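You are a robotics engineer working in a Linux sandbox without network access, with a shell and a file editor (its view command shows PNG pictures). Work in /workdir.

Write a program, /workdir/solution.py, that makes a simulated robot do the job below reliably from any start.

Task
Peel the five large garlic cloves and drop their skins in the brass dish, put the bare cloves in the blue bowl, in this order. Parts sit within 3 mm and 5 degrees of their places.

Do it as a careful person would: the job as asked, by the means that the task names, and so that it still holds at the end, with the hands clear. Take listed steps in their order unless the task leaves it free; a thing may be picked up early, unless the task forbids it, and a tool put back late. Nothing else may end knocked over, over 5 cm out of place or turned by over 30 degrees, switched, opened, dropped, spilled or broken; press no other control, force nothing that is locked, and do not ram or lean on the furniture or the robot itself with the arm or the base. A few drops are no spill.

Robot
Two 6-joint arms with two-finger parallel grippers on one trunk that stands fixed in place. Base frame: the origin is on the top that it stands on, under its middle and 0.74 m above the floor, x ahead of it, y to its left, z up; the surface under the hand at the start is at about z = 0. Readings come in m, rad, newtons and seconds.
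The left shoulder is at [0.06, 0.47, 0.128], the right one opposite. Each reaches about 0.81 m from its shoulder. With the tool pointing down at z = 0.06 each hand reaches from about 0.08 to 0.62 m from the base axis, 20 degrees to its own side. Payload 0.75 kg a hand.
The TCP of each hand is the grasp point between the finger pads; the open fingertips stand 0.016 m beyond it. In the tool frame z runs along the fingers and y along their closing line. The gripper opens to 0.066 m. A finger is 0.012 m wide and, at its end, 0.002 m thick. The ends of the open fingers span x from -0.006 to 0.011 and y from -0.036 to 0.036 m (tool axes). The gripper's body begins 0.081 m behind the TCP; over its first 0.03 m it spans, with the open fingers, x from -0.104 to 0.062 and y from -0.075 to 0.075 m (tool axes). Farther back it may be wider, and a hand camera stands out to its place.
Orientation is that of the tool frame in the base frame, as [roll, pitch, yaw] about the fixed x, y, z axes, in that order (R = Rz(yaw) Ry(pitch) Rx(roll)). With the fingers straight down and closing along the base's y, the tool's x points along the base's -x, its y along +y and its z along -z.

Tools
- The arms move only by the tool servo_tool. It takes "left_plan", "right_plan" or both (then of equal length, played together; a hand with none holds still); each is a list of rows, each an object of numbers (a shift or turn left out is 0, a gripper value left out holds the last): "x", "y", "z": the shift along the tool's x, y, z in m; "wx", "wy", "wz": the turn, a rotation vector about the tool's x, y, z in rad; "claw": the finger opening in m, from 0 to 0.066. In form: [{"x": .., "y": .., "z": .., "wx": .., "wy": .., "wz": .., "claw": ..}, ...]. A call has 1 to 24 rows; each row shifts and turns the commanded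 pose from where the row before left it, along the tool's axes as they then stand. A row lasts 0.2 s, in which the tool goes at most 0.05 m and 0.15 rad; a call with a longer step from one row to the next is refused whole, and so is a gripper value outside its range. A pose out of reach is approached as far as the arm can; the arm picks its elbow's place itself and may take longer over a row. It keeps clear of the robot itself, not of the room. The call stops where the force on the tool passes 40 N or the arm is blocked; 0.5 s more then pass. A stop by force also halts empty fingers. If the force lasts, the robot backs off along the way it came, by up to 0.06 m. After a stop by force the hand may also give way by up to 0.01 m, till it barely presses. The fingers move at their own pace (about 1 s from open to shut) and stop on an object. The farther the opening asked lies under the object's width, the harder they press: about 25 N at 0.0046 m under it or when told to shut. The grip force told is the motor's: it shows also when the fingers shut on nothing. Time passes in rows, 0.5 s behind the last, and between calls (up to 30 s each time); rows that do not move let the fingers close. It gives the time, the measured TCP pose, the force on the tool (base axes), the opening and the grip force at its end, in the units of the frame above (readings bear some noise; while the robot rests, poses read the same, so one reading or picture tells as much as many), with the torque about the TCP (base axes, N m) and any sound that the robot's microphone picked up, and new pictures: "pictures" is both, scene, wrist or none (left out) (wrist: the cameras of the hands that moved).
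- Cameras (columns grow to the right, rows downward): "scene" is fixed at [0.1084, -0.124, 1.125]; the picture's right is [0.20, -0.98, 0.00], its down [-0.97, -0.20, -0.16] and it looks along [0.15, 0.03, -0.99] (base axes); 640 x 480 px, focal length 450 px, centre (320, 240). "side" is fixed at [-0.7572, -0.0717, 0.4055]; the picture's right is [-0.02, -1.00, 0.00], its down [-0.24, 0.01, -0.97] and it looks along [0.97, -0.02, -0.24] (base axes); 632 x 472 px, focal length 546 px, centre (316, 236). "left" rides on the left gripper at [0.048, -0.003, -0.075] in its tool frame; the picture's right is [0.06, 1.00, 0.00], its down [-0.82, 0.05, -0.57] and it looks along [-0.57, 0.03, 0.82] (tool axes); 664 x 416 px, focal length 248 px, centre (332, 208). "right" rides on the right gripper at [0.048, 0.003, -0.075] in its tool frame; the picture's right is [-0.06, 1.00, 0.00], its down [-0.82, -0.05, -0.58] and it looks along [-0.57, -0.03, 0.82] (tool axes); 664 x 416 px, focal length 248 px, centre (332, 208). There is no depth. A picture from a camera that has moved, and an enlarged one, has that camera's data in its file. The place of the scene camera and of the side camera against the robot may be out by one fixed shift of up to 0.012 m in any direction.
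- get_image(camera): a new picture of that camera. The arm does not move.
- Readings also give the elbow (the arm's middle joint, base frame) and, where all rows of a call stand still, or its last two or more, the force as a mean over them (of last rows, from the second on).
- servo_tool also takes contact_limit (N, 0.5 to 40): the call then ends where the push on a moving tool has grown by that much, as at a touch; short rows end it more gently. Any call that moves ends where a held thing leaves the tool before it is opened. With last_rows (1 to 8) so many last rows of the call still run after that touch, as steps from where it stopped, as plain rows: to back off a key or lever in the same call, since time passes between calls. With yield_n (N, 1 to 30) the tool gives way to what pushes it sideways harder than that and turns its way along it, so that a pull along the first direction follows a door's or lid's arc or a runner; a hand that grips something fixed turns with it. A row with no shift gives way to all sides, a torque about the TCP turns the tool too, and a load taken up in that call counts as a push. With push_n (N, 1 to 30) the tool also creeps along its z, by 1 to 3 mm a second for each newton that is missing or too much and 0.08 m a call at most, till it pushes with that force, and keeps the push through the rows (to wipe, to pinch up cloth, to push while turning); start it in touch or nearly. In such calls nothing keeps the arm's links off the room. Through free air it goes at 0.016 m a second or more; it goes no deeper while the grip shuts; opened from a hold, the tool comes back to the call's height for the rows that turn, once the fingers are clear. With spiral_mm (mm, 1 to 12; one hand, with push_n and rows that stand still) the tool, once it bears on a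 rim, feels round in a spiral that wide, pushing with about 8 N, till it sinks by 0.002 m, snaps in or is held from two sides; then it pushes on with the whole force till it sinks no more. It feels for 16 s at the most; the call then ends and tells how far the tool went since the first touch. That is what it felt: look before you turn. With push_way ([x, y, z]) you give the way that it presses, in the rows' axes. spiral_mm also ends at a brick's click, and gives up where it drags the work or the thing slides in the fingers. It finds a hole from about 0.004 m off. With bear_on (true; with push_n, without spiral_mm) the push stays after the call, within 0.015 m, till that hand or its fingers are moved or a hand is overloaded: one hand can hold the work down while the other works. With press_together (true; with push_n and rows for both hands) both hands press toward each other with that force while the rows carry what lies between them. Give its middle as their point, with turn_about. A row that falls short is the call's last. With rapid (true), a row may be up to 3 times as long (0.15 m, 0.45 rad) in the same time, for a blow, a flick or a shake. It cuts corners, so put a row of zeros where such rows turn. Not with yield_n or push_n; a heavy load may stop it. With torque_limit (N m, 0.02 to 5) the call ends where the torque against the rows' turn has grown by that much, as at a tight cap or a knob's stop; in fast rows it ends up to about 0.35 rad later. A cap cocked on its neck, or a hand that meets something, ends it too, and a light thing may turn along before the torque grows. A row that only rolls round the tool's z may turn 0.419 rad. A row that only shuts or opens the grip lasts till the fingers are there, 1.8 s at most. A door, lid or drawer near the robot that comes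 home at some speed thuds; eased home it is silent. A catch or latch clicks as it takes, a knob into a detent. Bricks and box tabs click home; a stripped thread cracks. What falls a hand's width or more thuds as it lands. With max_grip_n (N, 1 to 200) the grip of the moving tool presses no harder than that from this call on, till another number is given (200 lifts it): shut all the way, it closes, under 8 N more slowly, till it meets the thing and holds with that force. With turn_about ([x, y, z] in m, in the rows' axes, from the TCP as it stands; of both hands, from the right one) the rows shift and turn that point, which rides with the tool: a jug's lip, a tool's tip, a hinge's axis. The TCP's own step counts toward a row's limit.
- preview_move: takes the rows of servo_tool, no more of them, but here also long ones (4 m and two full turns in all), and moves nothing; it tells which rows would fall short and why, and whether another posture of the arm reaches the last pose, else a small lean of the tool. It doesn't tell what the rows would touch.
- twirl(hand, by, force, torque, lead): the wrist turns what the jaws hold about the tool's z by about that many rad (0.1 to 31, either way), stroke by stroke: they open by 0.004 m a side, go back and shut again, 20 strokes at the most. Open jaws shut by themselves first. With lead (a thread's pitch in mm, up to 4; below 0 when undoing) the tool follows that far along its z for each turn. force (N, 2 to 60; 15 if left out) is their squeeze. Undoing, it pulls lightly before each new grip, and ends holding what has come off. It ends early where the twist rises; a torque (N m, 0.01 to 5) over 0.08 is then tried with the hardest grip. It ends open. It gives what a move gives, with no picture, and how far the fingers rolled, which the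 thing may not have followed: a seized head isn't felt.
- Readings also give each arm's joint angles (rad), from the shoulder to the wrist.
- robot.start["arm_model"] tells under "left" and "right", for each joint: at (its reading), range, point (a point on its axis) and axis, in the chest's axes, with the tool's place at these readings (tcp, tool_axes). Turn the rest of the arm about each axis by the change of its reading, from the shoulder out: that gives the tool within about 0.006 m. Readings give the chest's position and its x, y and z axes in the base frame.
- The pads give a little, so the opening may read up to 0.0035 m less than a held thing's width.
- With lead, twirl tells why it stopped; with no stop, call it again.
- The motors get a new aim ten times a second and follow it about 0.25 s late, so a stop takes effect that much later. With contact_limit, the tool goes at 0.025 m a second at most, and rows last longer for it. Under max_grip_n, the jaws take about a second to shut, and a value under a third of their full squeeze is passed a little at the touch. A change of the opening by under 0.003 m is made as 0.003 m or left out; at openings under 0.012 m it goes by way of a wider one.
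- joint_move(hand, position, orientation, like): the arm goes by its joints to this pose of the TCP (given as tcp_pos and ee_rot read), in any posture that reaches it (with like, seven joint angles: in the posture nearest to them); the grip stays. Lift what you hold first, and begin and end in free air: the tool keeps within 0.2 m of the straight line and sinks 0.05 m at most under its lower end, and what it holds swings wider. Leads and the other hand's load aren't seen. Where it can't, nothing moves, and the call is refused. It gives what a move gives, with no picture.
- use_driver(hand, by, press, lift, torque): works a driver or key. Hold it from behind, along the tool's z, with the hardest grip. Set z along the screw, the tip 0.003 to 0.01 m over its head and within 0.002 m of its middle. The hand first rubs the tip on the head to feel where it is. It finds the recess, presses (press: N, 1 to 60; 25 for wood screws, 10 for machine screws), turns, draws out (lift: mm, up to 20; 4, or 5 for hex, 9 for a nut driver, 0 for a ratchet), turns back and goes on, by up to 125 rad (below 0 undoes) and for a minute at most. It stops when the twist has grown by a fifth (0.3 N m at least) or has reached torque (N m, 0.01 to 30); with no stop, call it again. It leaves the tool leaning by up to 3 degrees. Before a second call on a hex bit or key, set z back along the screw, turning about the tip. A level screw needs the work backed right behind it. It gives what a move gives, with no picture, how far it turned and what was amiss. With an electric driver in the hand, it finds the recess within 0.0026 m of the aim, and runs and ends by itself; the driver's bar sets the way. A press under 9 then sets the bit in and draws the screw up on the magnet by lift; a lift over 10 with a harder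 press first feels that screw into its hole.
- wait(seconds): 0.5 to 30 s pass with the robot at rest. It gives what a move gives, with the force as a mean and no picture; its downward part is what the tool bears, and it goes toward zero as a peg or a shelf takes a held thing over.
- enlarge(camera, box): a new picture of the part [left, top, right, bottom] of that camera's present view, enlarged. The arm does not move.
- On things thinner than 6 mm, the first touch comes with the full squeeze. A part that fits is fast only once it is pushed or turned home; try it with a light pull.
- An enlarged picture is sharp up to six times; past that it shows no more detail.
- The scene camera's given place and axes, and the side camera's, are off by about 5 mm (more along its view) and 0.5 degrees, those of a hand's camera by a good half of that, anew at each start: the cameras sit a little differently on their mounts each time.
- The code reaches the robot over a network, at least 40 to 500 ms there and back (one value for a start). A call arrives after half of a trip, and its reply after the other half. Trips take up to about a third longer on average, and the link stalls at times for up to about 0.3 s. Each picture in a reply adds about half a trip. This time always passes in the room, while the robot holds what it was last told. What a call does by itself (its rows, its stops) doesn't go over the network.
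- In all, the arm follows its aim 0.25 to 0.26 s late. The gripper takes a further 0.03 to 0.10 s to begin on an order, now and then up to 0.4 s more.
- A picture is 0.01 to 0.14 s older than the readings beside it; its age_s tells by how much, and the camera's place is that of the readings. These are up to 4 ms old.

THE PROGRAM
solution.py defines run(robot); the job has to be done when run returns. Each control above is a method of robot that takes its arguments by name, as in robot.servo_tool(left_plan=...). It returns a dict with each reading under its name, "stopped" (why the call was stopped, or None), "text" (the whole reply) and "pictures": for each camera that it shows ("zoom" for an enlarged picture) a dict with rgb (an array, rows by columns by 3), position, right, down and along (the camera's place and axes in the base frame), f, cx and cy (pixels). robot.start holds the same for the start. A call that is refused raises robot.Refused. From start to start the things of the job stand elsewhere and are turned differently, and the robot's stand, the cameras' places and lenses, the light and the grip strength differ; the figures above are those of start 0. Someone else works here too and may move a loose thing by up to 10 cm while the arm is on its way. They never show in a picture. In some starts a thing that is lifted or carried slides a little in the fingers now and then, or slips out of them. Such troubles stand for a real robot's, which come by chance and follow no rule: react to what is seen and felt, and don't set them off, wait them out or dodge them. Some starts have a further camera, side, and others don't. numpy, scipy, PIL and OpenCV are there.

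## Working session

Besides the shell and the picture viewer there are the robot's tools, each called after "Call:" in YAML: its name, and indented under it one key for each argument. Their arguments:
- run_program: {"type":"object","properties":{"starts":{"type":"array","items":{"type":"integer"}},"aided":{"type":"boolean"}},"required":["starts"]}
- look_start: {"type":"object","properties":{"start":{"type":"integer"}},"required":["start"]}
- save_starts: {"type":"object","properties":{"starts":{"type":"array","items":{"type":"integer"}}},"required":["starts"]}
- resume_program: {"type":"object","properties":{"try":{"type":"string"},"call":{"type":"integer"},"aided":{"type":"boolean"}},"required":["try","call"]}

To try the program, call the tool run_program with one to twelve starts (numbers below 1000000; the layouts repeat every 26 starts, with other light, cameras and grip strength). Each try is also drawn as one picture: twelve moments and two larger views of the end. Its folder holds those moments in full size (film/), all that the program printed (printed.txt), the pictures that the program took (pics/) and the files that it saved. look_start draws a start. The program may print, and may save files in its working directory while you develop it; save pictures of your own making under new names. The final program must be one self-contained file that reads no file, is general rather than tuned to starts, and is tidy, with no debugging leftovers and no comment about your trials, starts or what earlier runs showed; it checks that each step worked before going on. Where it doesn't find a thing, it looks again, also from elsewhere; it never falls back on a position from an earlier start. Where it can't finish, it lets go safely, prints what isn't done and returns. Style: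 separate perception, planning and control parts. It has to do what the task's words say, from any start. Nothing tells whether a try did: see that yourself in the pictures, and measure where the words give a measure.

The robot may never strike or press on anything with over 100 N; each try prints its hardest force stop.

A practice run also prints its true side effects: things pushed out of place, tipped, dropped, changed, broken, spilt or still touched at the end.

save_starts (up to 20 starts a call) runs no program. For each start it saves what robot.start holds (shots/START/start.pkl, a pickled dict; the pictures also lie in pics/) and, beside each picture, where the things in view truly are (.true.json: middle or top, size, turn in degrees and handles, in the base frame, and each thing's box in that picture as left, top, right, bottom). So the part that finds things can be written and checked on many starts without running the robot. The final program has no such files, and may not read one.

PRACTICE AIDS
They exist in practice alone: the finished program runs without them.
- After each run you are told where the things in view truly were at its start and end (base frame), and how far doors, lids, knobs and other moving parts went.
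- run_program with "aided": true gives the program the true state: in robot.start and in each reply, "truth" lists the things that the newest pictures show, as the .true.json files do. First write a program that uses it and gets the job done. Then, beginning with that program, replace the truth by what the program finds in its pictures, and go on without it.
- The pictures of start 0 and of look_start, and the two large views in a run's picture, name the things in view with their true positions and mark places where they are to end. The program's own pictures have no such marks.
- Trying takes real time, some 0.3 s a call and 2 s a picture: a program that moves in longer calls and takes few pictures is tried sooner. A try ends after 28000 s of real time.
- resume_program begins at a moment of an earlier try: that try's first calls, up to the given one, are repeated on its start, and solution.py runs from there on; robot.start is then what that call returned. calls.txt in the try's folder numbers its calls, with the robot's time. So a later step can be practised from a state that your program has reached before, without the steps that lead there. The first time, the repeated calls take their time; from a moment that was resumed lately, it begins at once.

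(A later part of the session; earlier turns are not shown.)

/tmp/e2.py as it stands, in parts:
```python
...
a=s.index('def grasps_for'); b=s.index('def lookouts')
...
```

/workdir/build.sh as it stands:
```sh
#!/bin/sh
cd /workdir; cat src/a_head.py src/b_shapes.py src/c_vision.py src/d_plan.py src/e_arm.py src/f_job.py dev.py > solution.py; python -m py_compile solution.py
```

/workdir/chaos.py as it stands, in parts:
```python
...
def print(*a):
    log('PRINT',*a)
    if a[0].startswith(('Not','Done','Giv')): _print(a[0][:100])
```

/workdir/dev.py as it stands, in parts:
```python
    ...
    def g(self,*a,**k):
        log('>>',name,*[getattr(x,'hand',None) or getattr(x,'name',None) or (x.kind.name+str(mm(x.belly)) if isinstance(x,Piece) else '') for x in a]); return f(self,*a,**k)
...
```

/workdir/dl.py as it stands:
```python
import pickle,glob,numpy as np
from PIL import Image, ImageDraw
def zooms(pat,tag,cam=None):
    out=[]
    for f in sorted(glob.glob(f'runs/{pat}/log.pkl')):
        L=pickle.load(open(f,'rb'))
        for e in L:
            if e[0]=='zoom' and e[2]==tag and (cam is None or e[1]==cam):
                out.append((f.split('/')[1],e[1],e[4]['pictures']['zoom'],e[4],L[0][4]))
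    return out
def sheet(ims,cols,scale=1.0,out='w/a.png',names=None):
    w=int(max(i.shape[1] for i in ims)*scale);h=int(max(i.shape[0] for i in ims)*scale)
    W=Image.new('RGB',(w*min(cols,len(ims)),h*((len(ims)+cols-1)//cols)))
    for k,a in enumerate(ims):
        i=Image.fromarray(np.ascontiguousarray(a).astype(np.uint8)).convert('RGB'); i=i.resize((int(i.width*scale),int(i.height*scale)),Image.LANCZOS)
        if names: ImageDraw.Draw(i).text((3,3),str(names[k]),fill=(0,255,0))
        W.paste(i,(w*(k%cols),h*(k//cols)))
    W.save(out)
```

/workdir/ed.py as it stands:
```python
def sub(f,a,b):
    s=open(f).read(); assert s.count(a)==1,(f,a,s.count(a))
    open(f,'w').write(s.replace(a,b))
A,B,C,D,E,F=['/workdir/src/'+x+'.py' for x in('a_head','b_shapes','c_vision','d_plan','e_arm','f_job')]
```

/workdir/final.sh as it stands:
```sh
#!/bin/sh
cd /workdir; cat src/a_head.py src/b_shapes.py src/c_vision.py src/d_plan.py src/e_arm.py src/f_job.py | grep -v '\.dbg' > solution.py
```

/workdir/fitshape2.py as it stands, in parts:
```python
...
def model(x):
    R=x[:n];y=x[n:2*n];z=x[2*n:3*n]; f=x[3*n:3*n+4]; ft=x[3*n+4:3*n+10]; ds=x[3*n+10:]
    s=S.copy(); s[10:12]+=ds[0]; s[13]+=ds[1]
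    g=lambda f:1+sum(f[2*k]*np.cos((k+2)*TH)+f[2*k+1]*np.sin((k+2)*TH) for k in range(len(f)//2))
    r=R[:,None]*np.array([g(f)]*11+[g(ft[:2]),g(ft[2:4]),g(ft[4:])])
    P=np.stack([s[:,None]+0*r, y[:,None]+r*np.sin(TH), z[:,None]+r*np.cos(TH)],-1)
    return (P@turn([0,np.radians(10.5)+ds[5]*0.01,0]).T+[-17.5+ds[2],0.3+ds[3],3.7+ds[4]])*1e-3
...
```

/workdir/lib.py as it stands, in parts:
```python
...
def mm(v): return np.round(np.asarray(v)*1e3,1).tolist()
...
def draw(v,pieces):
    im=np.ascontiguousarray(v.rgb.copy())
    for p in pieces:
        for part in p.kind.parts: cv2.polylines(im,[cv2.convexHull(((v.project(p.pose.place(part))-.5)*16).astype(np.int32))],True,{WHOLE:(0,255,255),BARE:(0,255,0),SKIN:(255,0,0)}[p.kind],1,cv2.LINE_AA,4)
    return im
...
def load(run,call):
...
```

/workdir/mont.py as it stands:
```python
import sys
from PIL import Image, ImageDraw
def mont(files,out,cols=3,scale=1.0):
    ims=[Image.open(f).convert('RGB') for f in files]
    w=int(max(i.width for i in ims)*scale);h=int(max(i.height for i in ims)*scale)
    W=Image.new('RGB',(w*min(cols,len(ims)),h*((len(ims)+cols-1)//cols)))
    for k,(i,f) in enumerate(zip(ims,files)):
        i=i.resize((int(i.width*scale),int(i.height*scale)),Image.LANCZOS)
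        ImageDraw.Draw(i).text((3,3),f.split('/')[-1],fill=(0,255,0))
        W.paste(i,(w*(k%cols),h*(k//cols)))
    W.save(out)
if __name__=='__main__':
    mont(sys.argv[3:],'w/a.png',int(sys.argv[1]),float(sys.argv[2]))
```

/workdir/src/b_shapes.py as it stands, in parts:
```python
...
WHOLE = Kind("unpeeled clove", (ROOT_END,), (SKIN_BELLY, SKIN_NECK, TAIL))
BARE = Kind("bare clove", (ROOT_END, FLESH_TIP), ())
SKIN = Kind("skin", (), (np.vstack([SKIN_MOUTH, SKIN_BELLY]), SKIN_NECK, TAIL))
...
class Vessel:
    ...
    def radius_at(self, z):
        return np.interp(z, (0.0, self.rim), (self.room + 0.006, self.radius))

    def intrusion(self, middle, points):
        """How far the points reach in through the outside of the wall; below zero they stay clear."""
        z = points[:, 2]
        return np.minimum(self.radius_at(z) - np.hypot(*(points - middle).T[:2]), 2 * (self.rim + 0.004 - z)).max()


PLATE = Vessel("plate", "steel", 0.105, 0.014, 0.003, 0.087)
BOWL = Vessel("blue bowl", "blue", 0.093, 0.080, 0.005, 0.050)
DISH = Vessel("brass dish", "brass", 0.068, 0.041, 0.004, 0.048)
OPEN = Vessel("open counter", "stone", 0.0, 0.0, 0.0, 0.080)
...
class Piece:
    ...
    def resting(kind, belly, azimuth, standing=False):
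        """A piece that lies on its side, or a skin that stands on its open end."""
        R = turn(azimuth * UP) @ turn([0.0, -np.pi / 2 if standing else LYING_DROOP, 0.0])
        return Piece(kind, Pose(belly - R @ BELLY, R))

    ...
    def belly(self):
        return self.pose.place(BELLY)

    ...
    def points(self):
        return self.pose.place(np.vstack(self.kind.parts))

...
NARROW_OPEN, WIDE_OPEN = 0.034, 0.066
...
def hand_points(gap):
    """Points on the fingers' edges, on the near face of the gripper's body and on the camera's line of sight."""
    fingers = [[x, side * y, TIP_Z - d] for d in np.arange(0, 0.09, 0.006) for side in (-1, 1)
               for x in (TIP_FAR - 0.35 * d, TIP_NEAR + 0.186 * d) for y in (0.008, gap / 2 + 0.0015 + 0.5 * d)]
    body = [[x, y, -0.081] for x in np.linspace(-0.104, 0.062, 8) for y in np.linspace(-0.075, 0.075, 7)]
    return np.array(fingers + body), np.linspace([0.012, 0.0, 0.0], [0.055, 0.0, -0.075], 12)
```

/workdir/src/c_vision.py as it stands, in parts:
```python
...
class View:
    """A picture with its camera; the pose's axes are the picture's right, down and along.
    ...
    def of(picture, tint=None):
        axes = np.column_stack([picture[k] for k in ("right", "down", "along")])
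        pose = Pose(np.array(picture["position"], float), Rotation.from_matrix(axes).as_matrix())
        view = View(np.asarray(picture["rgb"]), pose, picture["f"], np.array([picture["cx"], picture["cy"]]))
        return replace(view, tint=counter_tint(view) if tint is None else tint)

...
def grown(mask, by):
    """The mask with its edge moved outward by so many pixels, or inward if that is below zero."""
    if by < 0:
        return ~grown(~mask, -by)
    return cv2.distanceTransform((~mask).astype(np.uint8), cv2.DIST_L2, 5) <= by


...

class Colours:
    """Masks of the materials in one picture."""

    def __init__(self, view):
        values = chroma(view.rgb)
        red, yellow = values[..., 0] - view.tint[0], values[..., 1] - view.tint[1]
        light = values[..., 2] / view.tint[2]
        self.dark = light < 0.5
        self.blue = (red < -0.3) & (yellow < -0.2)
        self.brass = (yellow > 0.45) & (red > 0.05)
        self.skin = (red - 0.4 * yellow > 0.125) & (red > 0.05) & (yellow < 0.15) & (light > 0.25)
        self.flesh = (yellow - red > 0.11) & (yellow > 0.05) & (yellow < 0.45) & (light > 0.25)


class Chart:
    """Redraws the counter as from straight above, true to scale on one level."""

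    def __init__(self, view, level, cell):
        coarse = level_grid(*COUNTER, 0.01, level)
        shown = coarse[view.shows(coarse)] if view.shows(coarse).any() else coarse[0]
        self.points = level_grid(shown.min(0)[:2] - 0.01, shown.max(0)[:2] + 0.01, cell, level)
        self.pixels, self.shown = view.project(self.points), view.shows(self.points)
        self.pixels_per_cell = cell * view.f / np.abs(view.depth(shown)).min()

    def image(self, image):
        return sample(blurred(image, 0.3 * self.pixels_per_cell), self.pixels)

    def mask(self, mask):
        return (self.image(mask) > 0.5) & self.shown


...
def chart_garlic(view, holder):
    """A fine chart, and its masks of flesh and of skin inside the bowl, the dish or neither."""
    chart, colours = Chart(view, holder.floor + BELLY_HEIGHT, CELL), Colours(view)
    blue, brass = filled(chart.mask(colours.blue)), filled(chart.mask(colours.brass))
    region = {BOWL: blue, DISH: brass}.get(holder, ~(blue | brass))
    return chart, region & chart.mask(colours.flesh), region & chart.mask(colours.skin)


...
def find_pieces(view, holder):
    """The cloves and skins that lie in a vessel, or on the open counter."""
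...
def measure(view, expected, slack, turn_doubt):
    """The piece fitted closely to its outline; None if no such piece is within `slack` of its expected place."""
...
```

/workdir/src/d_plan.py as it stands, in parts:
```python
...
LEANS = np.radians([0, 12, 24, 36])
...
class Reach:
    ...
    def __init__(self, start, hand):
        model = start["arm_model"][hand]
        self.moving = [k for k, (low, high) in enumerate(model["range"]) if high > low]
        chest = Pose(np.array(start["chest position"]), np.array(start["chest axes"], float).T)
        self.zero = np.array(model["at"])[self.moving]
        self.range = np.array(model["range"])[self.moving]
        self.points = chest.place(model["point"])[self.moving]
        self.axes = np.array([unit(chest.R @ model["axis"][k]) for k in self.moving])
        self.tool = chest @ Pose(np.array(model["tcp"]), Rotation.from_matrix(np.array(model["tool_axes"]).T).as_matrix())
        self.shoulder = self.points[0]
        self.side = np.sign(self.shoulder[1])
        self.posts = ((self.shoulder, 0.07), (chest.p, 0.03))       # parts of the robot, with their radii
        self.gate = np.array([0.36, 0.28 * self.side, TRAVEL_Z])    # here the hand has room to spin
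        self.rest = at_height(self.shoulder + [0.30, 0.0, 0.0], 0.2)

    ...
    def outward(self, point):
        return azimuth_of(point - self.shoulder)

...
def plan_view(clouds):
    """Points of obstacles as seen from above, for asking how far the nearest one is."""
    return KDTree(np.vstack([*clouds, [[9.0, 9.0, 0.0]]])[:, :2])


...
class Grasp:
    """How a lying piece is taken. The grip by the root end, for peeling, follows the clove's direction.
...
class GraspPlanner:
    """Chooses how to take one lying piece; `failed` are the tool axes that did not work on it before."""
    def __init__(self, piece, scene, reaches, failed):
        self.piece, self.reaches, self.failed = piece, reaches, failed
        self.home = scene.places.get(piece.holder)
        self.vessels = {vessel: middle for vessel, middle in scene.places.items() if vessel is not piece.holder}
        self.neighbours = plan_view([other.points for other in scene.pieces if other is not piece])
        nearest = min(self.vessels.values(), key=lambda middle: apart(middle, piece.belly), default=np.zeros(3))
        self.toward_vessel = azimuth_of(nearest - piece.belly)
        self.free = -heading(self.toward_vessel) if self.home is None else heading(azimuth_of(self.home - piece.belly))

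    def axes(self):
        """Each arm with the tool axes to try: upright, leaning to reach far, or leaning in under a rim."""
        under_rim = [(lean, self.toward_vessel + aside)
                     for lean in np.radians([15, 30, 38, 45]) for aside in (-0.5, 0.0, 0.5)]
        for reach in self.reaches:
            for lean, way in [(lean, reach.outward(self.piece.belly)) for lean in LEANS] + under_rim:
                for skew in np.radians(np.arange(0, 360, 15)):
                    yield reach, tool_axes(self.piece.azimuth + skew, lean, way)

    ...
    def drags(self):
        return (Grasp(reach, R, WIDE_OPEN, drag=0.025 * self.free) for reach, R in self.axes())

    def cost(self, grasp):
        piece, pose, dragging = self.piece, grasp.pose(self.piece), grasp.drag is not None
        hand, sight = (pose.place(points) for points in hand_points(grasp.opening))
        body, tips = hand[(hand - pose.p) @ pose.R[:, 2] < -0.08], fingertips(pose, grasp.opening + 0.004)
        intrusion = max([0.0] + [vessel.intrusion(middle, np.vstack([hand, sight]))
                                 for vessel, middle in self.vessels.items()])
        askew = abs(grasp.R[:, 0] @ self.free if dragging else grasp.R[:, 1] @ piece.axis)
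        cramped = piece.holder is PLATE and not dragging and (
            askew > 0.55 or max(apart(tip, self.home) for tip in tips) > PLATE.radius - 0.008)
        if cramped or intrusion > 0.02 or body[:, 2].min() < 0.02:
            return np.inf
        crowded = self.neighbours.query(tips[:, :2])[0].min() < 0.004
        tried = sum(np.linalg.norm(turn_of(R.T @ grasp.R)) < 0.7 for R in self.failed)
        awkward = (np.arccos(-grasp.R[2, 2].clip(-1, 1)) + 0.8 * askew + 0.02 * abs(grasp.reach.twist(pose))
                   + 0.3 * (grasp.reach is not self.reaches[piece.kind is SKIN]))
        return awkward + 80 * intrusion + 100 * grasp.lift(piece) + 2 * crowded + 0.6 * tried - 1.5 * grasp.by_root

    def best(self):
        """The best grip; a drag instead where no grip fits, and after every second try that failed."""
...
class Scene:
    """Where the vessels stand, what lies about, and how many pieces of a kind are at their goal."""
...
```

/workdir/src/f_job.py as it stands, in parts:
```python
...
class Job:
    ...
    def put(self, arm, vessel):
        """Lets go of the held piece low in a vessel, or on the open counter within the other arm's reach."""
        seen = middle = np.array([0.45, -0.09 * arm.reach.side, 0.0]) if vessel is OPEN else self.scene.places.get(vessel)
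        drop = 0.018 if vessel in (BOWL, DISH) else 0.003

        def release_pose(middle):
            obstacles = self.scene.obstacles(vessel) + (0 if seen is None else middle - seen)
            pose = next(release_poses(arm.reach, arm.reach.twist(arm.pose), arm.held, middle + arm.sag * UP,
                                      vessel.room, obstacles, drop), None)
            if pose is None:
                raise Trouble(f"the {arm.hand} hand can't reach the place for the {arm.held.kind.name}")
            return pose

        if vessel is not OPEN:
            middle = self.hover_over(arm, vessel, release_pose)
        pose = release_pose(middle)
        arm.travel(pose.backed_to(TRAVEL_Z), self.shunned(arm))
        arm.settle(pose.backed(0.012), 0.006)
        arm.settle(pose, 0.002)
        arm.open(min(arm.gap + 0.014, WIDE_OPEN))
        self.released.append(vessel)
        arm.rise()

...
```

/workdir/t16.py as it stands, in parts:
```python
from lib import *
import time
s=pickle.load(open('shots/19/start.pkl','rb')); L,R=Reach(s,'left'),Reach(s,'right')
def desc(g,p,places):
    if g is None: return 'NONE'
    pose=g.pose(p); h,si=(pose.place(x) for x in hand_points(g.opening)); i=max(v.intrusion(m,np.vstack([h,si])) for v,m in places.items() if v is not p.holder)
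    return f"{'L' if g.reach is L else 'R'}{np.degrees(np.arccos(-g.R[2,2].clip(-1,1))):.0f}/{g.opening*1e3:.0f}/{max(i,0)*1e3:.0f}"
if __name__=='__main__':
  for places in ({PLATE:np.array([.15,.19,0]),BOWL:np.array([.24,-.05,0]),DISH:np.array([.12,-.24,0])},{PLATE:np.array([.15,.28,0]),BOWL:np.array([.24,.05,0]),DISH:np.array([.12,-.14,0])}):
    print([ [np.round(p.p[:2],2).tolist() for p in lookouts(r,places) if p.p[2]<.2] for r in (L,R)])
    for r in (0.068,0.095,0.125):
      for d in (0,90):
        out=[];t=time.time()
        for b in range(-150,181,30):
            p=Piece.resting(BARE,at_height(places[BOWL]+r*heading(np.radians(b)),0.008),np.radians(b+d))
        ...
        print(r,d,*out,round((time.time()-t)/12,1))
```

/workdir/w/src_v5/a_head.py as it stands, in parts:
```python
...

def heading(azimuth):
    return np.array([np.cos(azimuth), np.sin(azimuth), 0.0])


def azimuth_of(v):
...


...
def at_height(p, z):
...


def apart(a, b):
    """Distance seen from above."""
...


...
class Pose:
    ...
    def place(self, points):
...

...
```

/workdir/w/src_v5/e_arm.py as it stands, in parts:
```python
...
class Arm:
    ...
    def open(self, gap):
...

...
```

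```bash
cd /workdir && cp -r src w/src_v6 && cat > e1.py <<'EOF'
from ed import *
sub(B,'''    def intrusion(self, middle, points):
        """How far the points reach in through the outside of the wall; below zero they stay clear."""
        z = points[:, 2]
        return np.minimum(self.radius_at(z) - np.hypot(*(points - middle).T[:2]), 2 * (self.rim + 0.004 - z)).max()
''','''    def intrusion(self, middle, points, from_inside=False):
        """How far the points reach through the wall; below zero they stay clear."""
        z = points[:, 2]
        within = self.radius_at(z) - np.hypot(*(points - middle).T[:2])
        return np.minimum(-within if from_inside else within, 2 * (self.rim + 0.004 - z)).max()
''')
sub(D,'''        self.vessels = {vessel: middle for vessel, middle in scene.places.items() if vessel is not piece.holder}
        self.neighbours = plan_view([other.points for other in scene.pieces if other is not piece])
        nearest = min(self.vessels.values(), key=lambda middle: apart(middle, piece.belly), default=np.zeros(3))
        self.toward_vessel = azimuth_of(nearest - piece.belly)
        self.free = -heading(self.toward_vessel) if self.home is None else heading(azimuth_of(self.home - piece.belly))
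''','''        self.walls = {vessel: at for vessel, at in scene.places.items() if vessel is not piece.holder or vessel is BOWL}
        self.neighbours = plan_view([other.points for other in scene.pieces if other is not piece])
        nearest = min(self.walls.values(), key=lambda middle: apart(middle, piece.belly), default=np.zeros(3))
        self.toward_wall = azimuth_of(piece.belly - self.home if piece.holder is BOWL else nearest - piece.belly)
        self.free = -heading(self.toward_wall) if self.home is None else heading(azimuth_of(self.home - piece.belly))
''')
sub(D,'''        """Each arm with the tool axes to try: upright, leaning to reach far, or leaning in under a rim."""
        under_rim = [(lean, self.toward_vessel + aside)
                     for lean in np.radians([15, 30, 38, 45]) for aside in (-0.5, 0.0, 0.5)]
        for reach in self.reaches:
            for lean, way in [(lean, reach.outward(self.piece.belly)) for lean in LEANS] + under_rim:
''','''        """Each arm with the tool axes to try: upright, leaning to reach far, or leaning to get close to a wall."""
        at_wall = [(lean, self.toward_wall + aside)
                   for lean in np.radians([15, 30, 38, 45]) for aside in (-0.5, 0.0, 0.5)]
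        for reach in self.reaches:
            for lean, way in [(lean, reach.outward(self.piece.belly)) for lean in LEANS] + at_wall:
''')
sub(D,'''        return (Grasp(reach, R, WIDE_OPEN, drag=0.025 * self.free) for reach, R in self.axes())
''','''        if self.piece.holder is not BOWL:
            yield from (Grasp(reach, R, WIDE_OPEN, drag=0.025 * self.free) for reach, R in self.axes())
''')
sub(D,'''        intrusion = max([0.0] + [vessel.intrusion(middle, np.vstack([hand, sight]))
                                 for vessel, middle in self.vessels.items()])
''','''        intrusion = max([0.0] + [0.004 + vessel.intrusion(middle, np.vstack([hand, sight]), vessel is piece.holder)
                                 for vessel, middle in self.walls.items()])
''')
sub(D,"if cramped or intrusion > 0.02 or","if cramped or intrusion > 0.024 or")
sub(D,"+ 2 * crowded +","+ 3 * crowded +")
sub(D,'''        self.tool = chest @ Pose(np.array(model["tcp"]), Rotation.from_matrix(np.array(model["tool_axes"]).T).as_matrix())
''','''        self.tool = chest @ Pose(np.array(model["tcp"]), frame_of(model["tool_axes"]))
''')
sub(D,'''np.array(start["chest axes"], float).T)''','''frame_of(start["chest axes"]))''')
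sub(A,'''def heading(azimuth):''','''def frame_of(axes):
    """The rotation that is nearest to three axes which were rounded."""
    return Rotation.from_matrix(np.array(axes, float).T).as_matrix()


def heading(azimuth):''')
sub(C,'''        axes = np.column_stack([picture[k] for k in ("right", "down", "along")])
        pose = Pose(np.array(picture["position"], float), Rotation.from_matrix(axes).as_matrix())
''','''        pose = Pose(np.array(picture["position"], float), frame_of([picture[k] for k in ("right", "down", "along")]))
''')
sub(F,'''        seen = middle = np.array([0.45, -0.09 * arm.reach.side, 0.0]) if vessel is OPEN else self.scene.places.get(vessel)
        drop = 0.018 if vessel in (BOWL, DISH) else 0.003
''','''        seen = middle = arm.reach.handover if vessel is OPEN else self.scene.places.get(vessel)
        drop = {PLATE: 0.003, OPEN: 0.01}.get(vessel, 0.018)
''')
sub(D,'''        self.rest = at_height(''','''        self.handover = np.array([0.45, -0.09 * self.side, 0.0])    # the other arm reaches this place too
        self.rest = at_height(''')
EOF
python e1.py && ./build.sh && cat > t20.py <<'EOF'
from t16 import *
places={PLATE:np.array([.15,.19,0]),BOWL:np.array([.24,-.05,0]),DISH:np.array([.12,-.24,0])}
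def desc(g,p):
    if g is None: return 'NONE'
    pose=g.pose(p); h,si=(pose.place(x) for x in hand_points(g.opening)); i=BOWL.intrusion(places[BOWL],np.vstack([h,si]),True)
    return f"{'L' if g.reach is L else 'R'}{np.degrees(np.arccos(-g.R[2,2].clip(-1,1))):.0f}/{g.opening*1e3:.0f}/{i*1e3:.0f}"
for r in (0.0,0.025,0.04):
  for d in (0,90):
    out=[]
    for b in range(-150,181,60):
        p=replace(Piece.resting(SKIN,at_height(places[BOWL]+r*heading(np.radians(b)),0.013),np.radians(b+d)),holder=BOWL)
        out.append(desc(GraspPlanner(p,Scene(places,[p],{}),(L,R),[]).best(),p))
    print(r,d,*out)
EOF
python t20.py; python t16.py; cat lib.py | head -30
```

```text
0.0 0 R0/36/-23 R0/36/-23 R0/36/-23 R0/36/-23 R0/36/-23 R0/36/-23
0.0 90 R0/36/-23 R0/36/-23 R0/36/-23 R0/36/-23 R0/36/-23 R0/36/-23
0.025 0 R0/36/-16 R0/36/-16 R0/36/-16 R0/36/-12 R0/36/-12 R0/36/-12
0.025 90 R0/36/-4 R0/36/-4 R0/36/-4 R0/36/-4 R0/36/-4 R0/36/-4
0.04 0 R0/36/-9 R0/36/-9 R0/36/-9 R0/36/-9 R0/36/-9 R0/36/-9
0.04 90 R15/35/-2 R15/35/-2 R15/35/-2 R12/35/-1 R12/35/-2 R15/35/-2
[[[0.39, 0.03], [0.24, 0.12], [0.09, 0.03]], [[0.39, -0.14], [0.24, -0.22], [0.09, -0.14]]]
0.068 0 R38/35/11 R45/35/8 R38/35/11 R45/35/4 R45/35/4 R45/36/8 L45/36/8 L45/35/4 L45/35/4 L45/35/4 R38/35/11 L30/35/19 0.3
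0.068 90 R38/51/7 R38/51/7 R38/51/7 R45/51/0 R45/51/0 R45/48/2 L45/48/11 L45/51/0 L45/51/0 L45/51/0 L45/48/2 L30/51/16 0.3
0.095 0 R30/35/0 R30/35/0 R30/35/0 R30/35/0 R30/35/0 R38/36/0 L30/35/0 L30/35/0 L30/35/0 L30/35/0 R30/35/0 L30/35/0 0.3
0.095 90 R30/51/0 R30/49/0 R30/51/0 R30/51/0 R30/51/0 R30/48/0 L38/48/0 L30/51/0 L30/51/0 L30/51/0 L38/48/0 L30/51/0 0.3
0.125 0 R15/35/0 R12/35/0 R15/35/0 R15/35/0 R15/35/0 R15/35/0 L15/35/0 L15/35/0 L15/35/0 L12/35/0 L15/35/0 L15/35/0 0.3
0.125 90 R15/35/0 R0/50/0 R15/35/0 R15/35/0 R15/35/0 R15/48/0 L15/35/0 L15/35/0 L15/35/0 L15/48/0 L15/35/0 L15/35/0 0.4
[[[0.39, 0.14], [0.24, 0.22], [0.09, 0.14]], [[0.39, -0.03], [0.24, -0.12], [0.09, -0.03]]]
0.068 0 L38/35/11 R45/35/8 R38/35/11 R45/35/4 R45/36/8 L45/36/8 L45/35/4 L45/35/4 L45/35/4 L45/35/4 L45/35/4 L45/36/8 0.3
0.068 90 L30/51/16 R38/51/7 R38/51/7 R45/51/0 R45/48/2 L45/48/11 L45/51/0 L45/51/0 L45/51/0 L45/51/0 L45/51/0 L45/48/2 0.3
0.095 0 L30/35/0 R30/35/0 R30/35/0 R30/35/0 R30/36/0 L38/35/0 L30/35/0 L30/35/0 L30/35/0 L30/35/0 L30/35/0 L45/39/0 0.3
0.095 90 L30/51/0 R30/49/0 R30/51/0 R30/51/0 R30/48/0 L38/48/0 L30/51/0 L30/51/0 L30/51/0 L30/51/0 L30/51/0 L45/48/0 0.3
0.125 0 L15/35/0 L0/35/4 R15/35/0 R15/35/0 R15/35/0 L15/35/0 L15/35/0 L15/35/0 L15/35/0 L12/35/0 L15/35/0 L15/35/0 0.3
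0.125 90 L15/35/0 L0/50/0 R15/35/0 R15/35/0 R15/35/0 L15/48/0 L15/35/0 L15/35/0 L15/35/0 L12/50/0 L15/48/0 L0/50/0 0.3
import glob,os
for _f in ('a_head','b_shapes','c_vision','d_plan','e_arm','f_job'): exec(compile(open(f'/workdir/src/{_f}.py').read(),_f,'exec'))
import pickle,json
from dl import sheet,zooms
np.set_printoptions(precision=3,suppress=True,linewidth=170)
def mm(v): return np.round(np.asarray(v)*1e3,1).tolist()
def truth(n):
    T={}
    for f in glob.glob(f'/workdir/shots/{n}/pics/*.true.json'):
        for t in json.load(open(f))['things']:
            T.setdefault(t['name'],[])
            if t['centre'] not in [u['centre'] for u in T[t['name']]]: T[t['name']].append(t)
    return T
def draw(v,pieces):
    im=np.ascontiguousarray(v.rgb.copy())
    for p in pieces:
        for part in p.kind.parts: cv2.polylines(im,[cv2.convexHull(((v.project(p.pose.place(part))-.5)*16).astype(np.int32))],True,{WHOLE:(0,255,255),BARE:(0,255,0),SKIN:(255,0,0)}[p.kind],1,cv2.LINE_AA,4)
    return im
from PIL import Image
def load(run,call):
    f=sorted(glob.glob(f'/workdir/runs/{run}/d{call:04d}_*.pkl'))[0]; p,R,fo,c,tint,keep,*png=pickle.load(open(f,'rb'))
    if png: rgb=cv2.imdecode(png[0],1)
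    else:
        ref=cv2.imread(f[:-4]+'.jpg')[::4,::4].astype(float); best=None
        for g in glob.glob(f'/workdir/runs/{run}/pics/*.png'):
            im=cv2.imread(g)
            if im[::4,::4].shape!=ref.shape: continue
            e=np.abs(im[::4,::4]-ref).mean()
            if best is None or e<best[0]: best=(e,im)
        rgb=best[1][...,::-1]
```

```bash
cd /workdir && ls runs/024_start51/d03[89]*_p.jpg; python mont.py 3 0.6 $(ls runs/024_start51/d03[89]*_p.jpg | head -9)
```

```text
runs/024_start51/d0381_p.jpg
runs/024_start51/d0383_p.jpg
runs/024_start51/d0385_p.jpg
runs/024_start51/d0387_p.jpg
runs/024_start51/d0389_p.jpg
runs/024_start51/d0391_p.jpg
runs/024_start51/d0393_p.jpg
runs/024_start51/d0395_p.jpg
runs/024_start51/d0399_p.jpg
```

View /workdir/w/a.png

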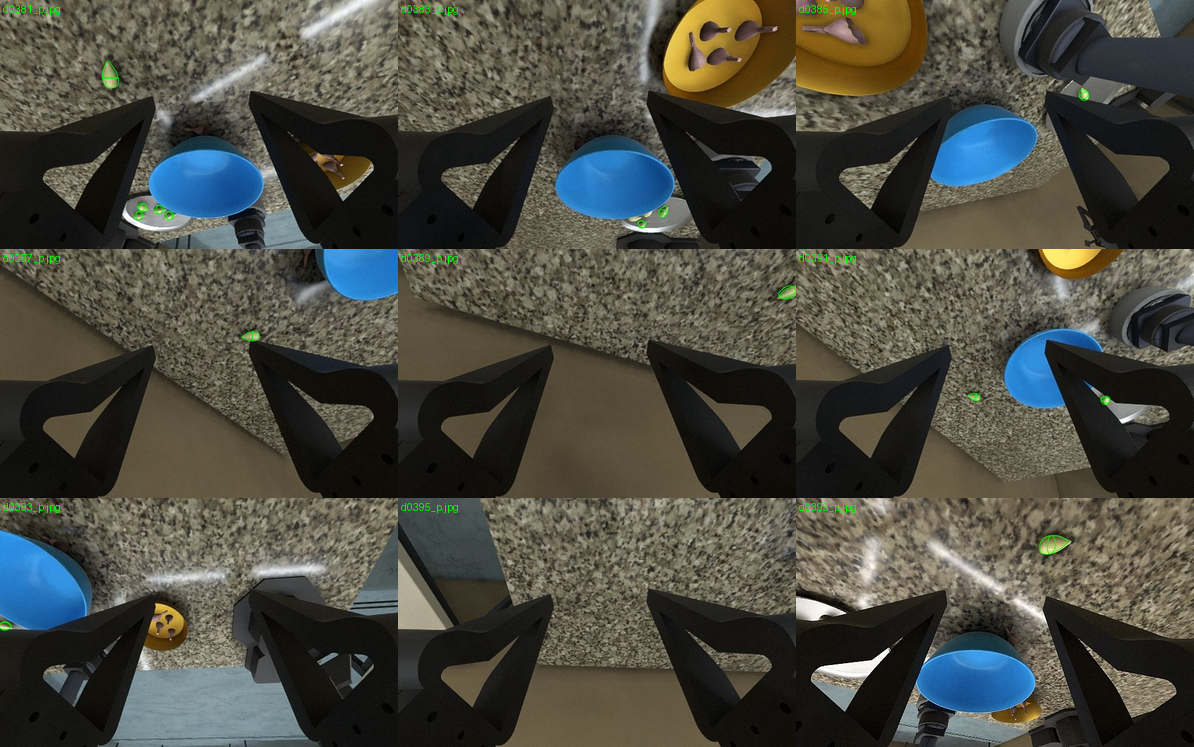

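```bash
cd /workdir && cat > t21.py <<'EOF'
from lib import *
ims=[]
for c,box in ((381,(230,190,430,320)),(383,(230,190,430,320)),(399,(200,190,400,320))):
    v=load('024_start51',c); v=v[0] if isinstance(v,tuple) else v
    col=Colours(v); im=v.rgb.copy(); m=im.copy(); m[col.skin]=(255,0,0); m[col.dark&~col.skin]//=2
    l,t,r,b=box
    ims.append(np.vstack([cv2.resize(np.clip(x[t:b,l:r]*1.6,0,255).astype(np.uint8),None,fx=2,fy=2,interpolation=cv2.INTER_CUBIC) for x in (im,m)]))
Image.fromarray(np.hstack(ims)).save('w/a.png')
EOF
python t21.py
```

```text
(no output)
```

View /workdir/w/a.png

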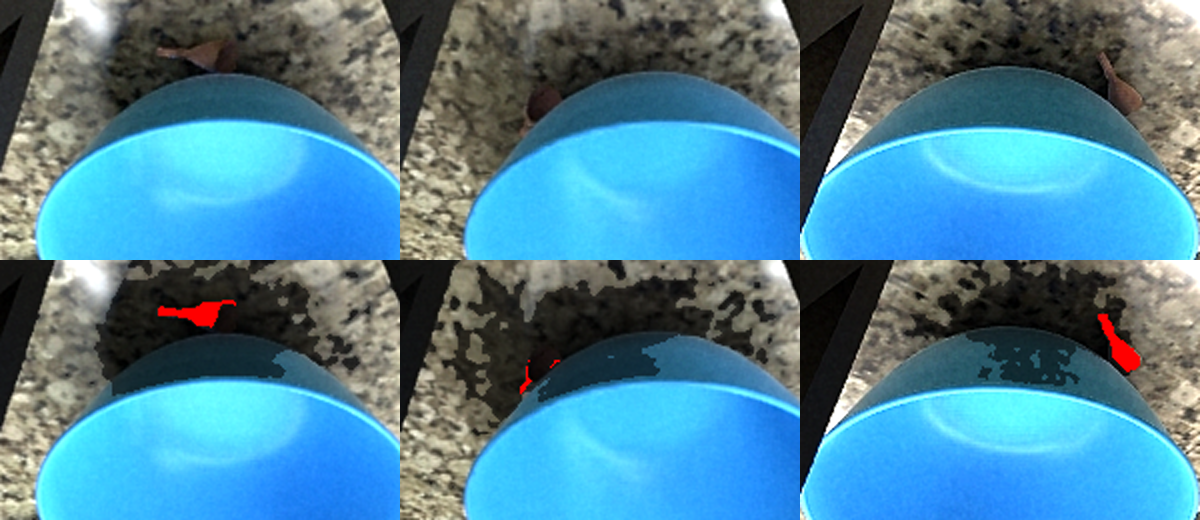

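```bash
cd /workdir && cat > t22.py <<'EOF'
from lib import *
src=open('src/c_vision.py').read()
cls=src[src.index('class Colours'):src.index('class Chart')]
def use(th):
    exec(cls.replace('(yellow < 0.15) & (light > 0.25)',f'(yellow < 0.15) & (light > {th})'),globals())
import lib
def ld(run,c):
    v=load(run,c); return v[0] if isinstance(v,tuple) else v
for th in (0.25,0.18,0.12,0.08):
    use(th); lib.Colours=Colours
    for c in (381,383,399):
        v=ld('024_start51',c); lib.find_pieces.dbg=[]
        P=lib.find_pieces(v,OPEN)
        print(th,c,[(p.kind.name[0],np.round(p.belly[:2]*1e3).astype(int).tolist(),float(m)) for p,m in zip(P,lib.find_pieces.dbg) if p.kind is not BARE], int(Colours(v).skin.sum()))
v=ld('024_start51',399); ch,fl,sk=lib.chart_garlic(v,OPEN)
im=ch.image(v.rgb).astype(np.uint8); m=im.copy(); m[sk]=(255,0,0)
i,j=np.unravel_index(np.argmin(np.linalg.norm(ch.points[...,:2]-[0.26,-0.02],axis=2)),sk.shape)
Image.fromarray(np.hstack([cv2.resize(x[max(i-80,0):i+80,max(j-80,0):j+80],None,fx=3,fy=3) for x in (im,m)])).save('w/a.png')
EOF
python t22.py; grep "^\[3[89]" runs/024_start51/log.txt | grep pieces | cut -c1-220 | head -12
```

```text
0.25 381 [] 980
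0.25 383 [] 3655
0.25 399 [] 377
0.18 381 [('s', [265, -39], 0.62)] 1101
0.18 383 [] 3775
0.18 399 [] 381
0.12 381 [('s', [263, -39], 0.77)] 1179
0.12 383 [] 3835
0.12 399 [] 430
0.08 381 [('s', [263, -39], 0.77)] 1197
0.08 383 [] 3845
0.08 399 [] 617
[381 474s] pieces open  [('b', [141, 230], 165, 0.88), ('b', [120, 273], 90, 0.76), ('b', [73, 200], 105, 0.73), ('b', [112, 203], 98, 0.65), ('b', [417, 19], -38, 0.98)]
[383 478s] pieces open  [('b', [72, 209], -105, 0.83), ('b', [126, 289], 83, 0.73)]
[385 481s] pieces open  [('b', [67, 215], -112, 0.97)]
[387 484s] pieces open  [('b', [419, 21], -38, 0.99)]
[389 486s] pieces open  [('b', [407, 43], 83, 0.87)]
[391 489s] pieces open  [('b', [110, 216], 75, 0.81), ('b', [423, 14], -38, 1.0)]
[393 493s] pieces open  [('b', [105, 214], 120, 0.84)]
[395 499s] pieces open  []
[399 509s] pieces open  [('b', [418, 27], -45, 1.0)]
```

View /workdir/w/a.png

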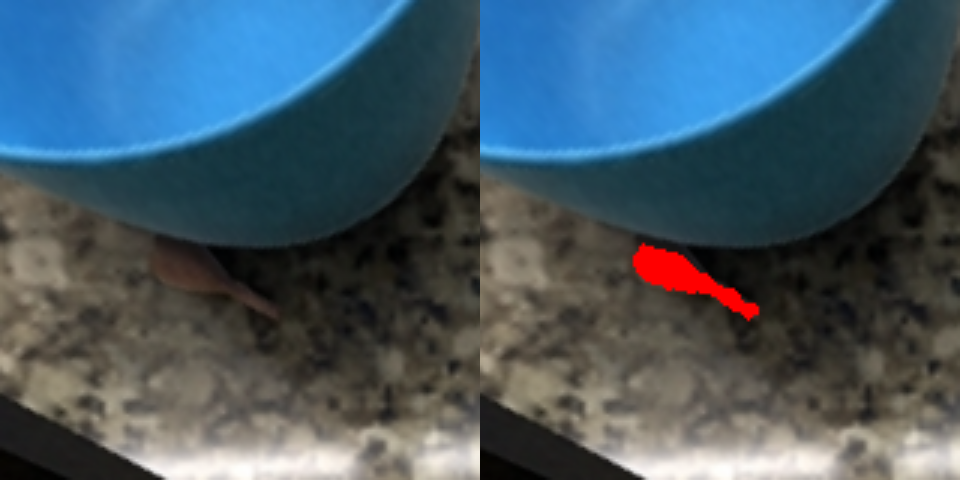

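```bash
cd /workdir && cat > t23.py <<'EOF'
import lib
from lib import *
import random,sys,time
src=open('src/c_vision.py').read()
cls=src[src.index('class Colours'):src.index('class Chart')]
def use(th):
    exec(cls.replace('(yellow < 0.15) & (light > 0.25)',f'(yellow < 0.15) & (light > {th})'),lib.__dict__)
random.seed(int(sys.argv[1]))
files=sorted(glob.glob('runs/02[34]_*/d*.pkl')); random.shuffle(files)
files=[f for f in files if f.endswith(('_p.pkl','_m.pkl'))]
t=time.time(); n=0; big=0
H={v.name:v for v in (PLATE,BOWL,DISH,OPEN)}; K={'u':WHOLE,'b':BARE,'s':SKIN}
for f in files:
    if time.time()-t>400: break
    p,R,fo,c,tint,keep,png=pickle.load(open(f,'rb')); v=View(cv2.imdecode(png,1),Pose(p,R),fo,c,tint); n+=1
    use(0.25); a=lib.Colours(v).skin; use(0.13); b=lib.Colours(v).skin
    extra=grown(b&~a,-1.5).sum()
    if extra<15: continue
    big+=1; res=[]
    for th in (0.25,0.13):
        use(th)
        if f.endswith('_p.pkl'):
            res.append([(q.kind.name[0],np.round(q.belly[:2]*1e3).astype(int).tolist()) for q in lib.find_pieces(v,H[keep])])
        else:
            r=lib.measure(v,Piece(K[keep[0]],Pose(keep[1],keep[2])),keep[3],keep[4]); res.append(None if r is None else r.belly)
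    if f.endswith('_p.pkl'):
        if sorted(k for k,_ in res[0])!=sorted(k for k,_ in res[1]): print(f[5:],keep,extra,res)
    elif res[0] is None or res[1] is None or np.linalg.norm(res[0]-res[1])>0.0007: print(f[5:],extra,None if res[0] is None or res[1] is None else mm(res[1]-res[0]),[r is None for r in res])
print(n,big)
EOF
(python t23.py 1 > w/o1.txt 2>&1 &  python t23.py 2 > w/o2.txt 2>&1; wait); cat w/o1.txt w/o2.txt | cut -c1-230 | head -50
```

```text
024_start36/d0397_m.pkl 186 [4.3, -1.6, 4.3] [False, False]
024_start36/d0419_m.pkl 671 [10.7, -2.1, 11.7] [False, False]
024_start45/d0378_m.pkl 53 [-0.4, 0.2, -0.6] [False, False]
024_start51/d0393_p.pkl open counter 84 [[('b', [105, 214])], [('b', [105, 214]), ('s', [264, -40])]]
024_start46/d0544_m.pkl 294 [0.5, 0.0, -1.4] [False, False]
024_start36/d0394_m.pkl 69 [0.8, -0.8, -0.1] [False, False]
024_start36/d0444_m.pkl 795 [-1.4, -1.9, 8.2] [False, False]
024_start45/d0282_p.pkl open counter 294 [[('u', [94, 297])], [('u', [94, 297]), ('s', [114, -94])]]
024_start46/d0968_m.pkl 2402 [-0.6, -1.6, 2.0] [False, False]
024_start46/d0946_m.pkl 610 [-0.8, -2.4, 4.4] [False, False]
024_start36/d0462_m.pkl 2420 [0.6, 3.4, -6.0] [False, False]
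024_start51/d0506_p.pkl open counter 91 [[('b', [111, 214])], [('b', [111, 214]), ('s', [265, -41])]]
024_start36/d0441_m.pkl 52 None [False, True]
024_start51/d0381_p.pkl open counter 82 [[('b', [141, 230]), ('b', [120, 273]), ('b', [73, 200]), ('b', [112, 203]), ('b', [417, 19])], [('b', [141, 230]), ('b', [120, 273]), ('b', [73, 200]), ('b', [112, 203]), ('s', [263, -39]),
024_start45/d0221_p.pkl open counter 249 [[('u', [96, 297])], [('u', [96, 297]), ('s', [117, -98])]]
024_start36/d0446_m.pkl 825 None [False, True]
024_start36/d0465_m.pkl 4000 [4.2, 10.3, -28.5] [False, False]
024_start51/d0132_m.pkl 1189 [0.3, 0.4, -1.0] [False, False]
024_start29/d0431_m.pkl 103 [-0.3, -2.0, -2.4] [False, False]
024_start45/d0339_p.pkl open counter 238 [[('u', [94, 298])], [('u', [94, 298]), ('s', [112, -95])]]
024_start51/d0494_p.pkl open counter 49 [[('b', [103, 209]), ('b', [150, 222]), ('b', [416, 20])], [('s', [86, -206]), ('b', [103, 209]), ('b', [150, 222]), ('s', [261, -38]), ('b', [416, 20])]]
024_start36/d0401_m.pkl 522 [5.7, -1.1, 6.0] [False, False]
024_start29/d0467_m.pkl 346 [0.2, -0.8, 2.4] [False, False]
3826 83
024_start45/d0221_p.pkl open counter 249 [[('u', [96, 297])], [('u', [96, 297]), ('s', [117, -98])]]
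024_start45/d0339_p.pkl open counter 238 [[('u', [94, 298])], [('u', [94, 298]), ('s', [112, -95])]]
024_start46/d0968_m.pkl 2402 [-0.6, -1.6, 2.0] [False, False]
024_start51/d0132_m.pkl 1189 [0.3, 0.4, -1.0] [False, False]
024_start36/d0419_m.pkl 671 [10.7, -2.1, 11.7] [False, False]
024_start36/d0441_m.pkl 52 None [False, True]
024_start51/d0393_p.pkl open counter 84 [[('b', [105, 214])], [('b', [105, 214]), ('s', [264, -40])]]
024_start36/d0444_m.pkl 795 [-1.4, -1.9, 8.2] [False, False]
024_start29/d0467_m.pkl 346 [0.2, -0.8, 2.4] [False, False]
024_start29/d0431_m.pkl 103 [-0.3, -2.0, -2.4] [False, False]
024_start36/d0394_m.pkl 69 [0.8, -0.8, -0.1] [False, False]
024_start51/d0506_p.pkl open counter 91 [[('b', [111, 214])], [('b', [111, 214]), ('s', [265, -41])]]
024_start36/d0401_m.pkl 522 [5.7, -1.1, 6.0] [False, False]
024_start46/d0544_m.pkl 294 [0.5, 0.0, -1.4] [False, False]
024_start45/d0282_p.pkl open counter 294 [[('u', [94, 297])], [('u', [94, 297]), ('s', [114, -94])]]
024_start36/d0397_m.pkl 186 [4.3, -1.6, 4.3] [False, False]
024_start36/d0462_m.pkl 2420 [0.6, 3.4, -6.0] [False, False]
024_start45/d0378_m.pkl 53 [-0.4, 0.2, -0.6] [False, False]
024_start51/d0381_p.pkl open counter 82 [[('b', [141, 230]), ('b', [120, 273]), ('b', [73, 200]), ('b', [112, 203]), ('b', [417, 19])], [('b', [141, 230]), ('b', [120, 273]), ('b', [73, 200]), ('b', [112, 203]), ('s', [263, -39]),
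024_start51/d0494_p.pkl open counter 49 [[('b', [103, 209]), ('b', [150, 222]), ('b', [416, 20])], [('s', [86, -206]), ('b', [103, 209]), ('b', [150, 222]), ('s', [261, -38]), ('b', [416, 20])]]
024_start36/d0446_m.pkl 825 None [False, True]
024_start46/d0946_m.pkl 610 [-0.8, -2.4, 4.4] [False, False]
024_start36/d0465_m.pkl 4000 [4.2, 10.3, -28.5] [False, False]
3826 83
```

```bash
cd /workdir && cat > t24.py <<'EOF'
import lib
from lib import *
src=open('src/c_vision.py').read()
cls=src[src.index('class Colours'):src.index('class Chart')]
def use(th):
    exec(cls.replace('(yellow < 0.15) & (light > 0.25)',f'(yellow < 0.15) & (light > {th})'),lib.__dict__)
K={'u':WHOLE,'b':BARE,'s':SKIN}; rows=[]
for th in (0.25,0.13):
    use(th); row=[]
    for f in ('024_start36/d0419_m','024_start36/d0441_m','024_start36/d0465_m','024_start46/d0946_m'):
        p,R,fo,c,tint,keep,png=pickle.load(open(f'runs/{f}.pkl','rb')); v=View(cv2.imdecode(png,1),Pose(p,R),fo,c,tint)
        r=lib.measure(v,Piece(K[keep[0]],Pose(keep[1],keep[2])),keep[3],keep[4]); d=lib.measure.dbg
        im=draw(replace(v,rgb=np.clip(v.rgb*1.8,0,255).astype(np.uint8)),[Piece(K[keep[0]],d[0])])
        for q in d[1]: cv2.circle(im,(int(q[0]),int(q[1])),2,(255,255,0),-1)
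        print(th,f,r is not None,mm(d[2]),round(d[3],2)); row.append(cv2.resize(im,(400,250),interpolation=cv2.INTER_AREA))
    rows.append(np.hstack(row))
Image.fromarray(np.vstack(rows)).save('w/a.png')
EOF
python t24.py; grep "^22[0-2] truth" runs/024_start45/trace.txt | tail -1 | cut -c1-420
```

```text
0.25 024_start36/d0419_m True 0.1 0.99
0.25 024_start36/d0441_m True 0.4 0.97
0.25 024_start36/d0465_m True 0.3 0.96
0.25 024_start46/d0946_m True 0.2 0.99
0.13 024_start36/d0419_m True 0.3 0.93
0.13 024_start36/d0441_m False 0.6 0.95
0.13 024_start36/d0465_m True 0.5 0.92
0.13 024_start46/d0946_m True 0.2 0.99
221 truth [('clove', [223, 54, 26], 72.0, 0), ('clove', [113, -132, 10], 93.0, 98), ('clove', [113, 225, 16], 36.0, 80), ('clove', [222, 312, 6], -77.0, 99), ('clove', [49, 322, 10], -179.0, 98), ('garli', [450, 152, 8], 68.0, 85), ('garli', [126, 236, 16], -89.0, 64), ('garli', [106, 239, 13], 36.0, 80), ('garli', [207, 310, 8], -77.0, 99), ('garli', [51, 306, 12], -179.0, 99), ('dish', [120, -140, 21], -90.0, 0), (
```

View /workdir/w/a.png

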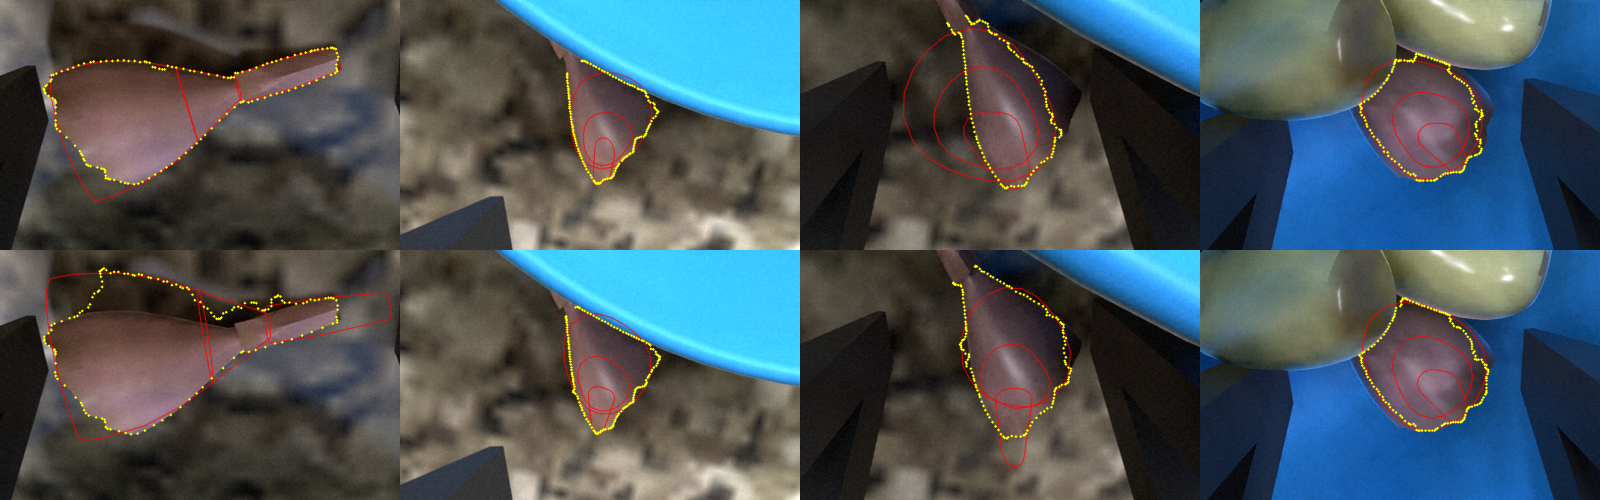

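```bash
cd /workdir && cat > t25.py <<'EOF'
import lib
from lib import *
src=open('src/c_vision.py').read()
cls=src[src.index('class Colours'):src.index('class Chart')]
exec(cls.replace('(yellow < 0.15) & (light > 0.25)','(yellow < 0.15) & (light > 0.13)'),lib.__dict__)
row=[]
for f in ('024_start45/d0221_p','024_start51/d0494_p'):
    p,R,fo,c,tint,keep,png=pickle.load(open(f'runs/{f}.pkl','rb')); v=View(cv2.imdecode(png,1),Pose(p,R),fo,c,tint)
    lib.find_pieces.dbg=[]; P=lib.find_pieces(v,OPEN); print([(q.kind.name[0],mm(q.belly[:2]),round(apart(q.belly,p),2),m) for q,m in zip(P,lib.find_pieces.dbg)])
    row.append(draw(replace(v,rgb=np.clip(v.rgb*1.5,0,255).astype(np.uint8)),P))
Image.fromarray(np.hstack(row)).save('w/a.png')
EOF
python t25.py
```

```text
[('u', [96.0, 297.0], 0.49, np.float64(0.68)), ('s', [117.0, -98.0], 0.13, np.float64(0.64))]
[('s', [86.0, -206.0], 0.32, np.float64(0.64)), ('b', [103.0, 209.0], 0.44, np.float64(0.7)), ('b', [150.0, 222.0], 0.42, np.float64(0.76)), ('s', [261.0, -38.0], 0.16, np.float64(0.76)), ('b', [416.0, 20.0], 0.14, np.float64(0.97))]
```

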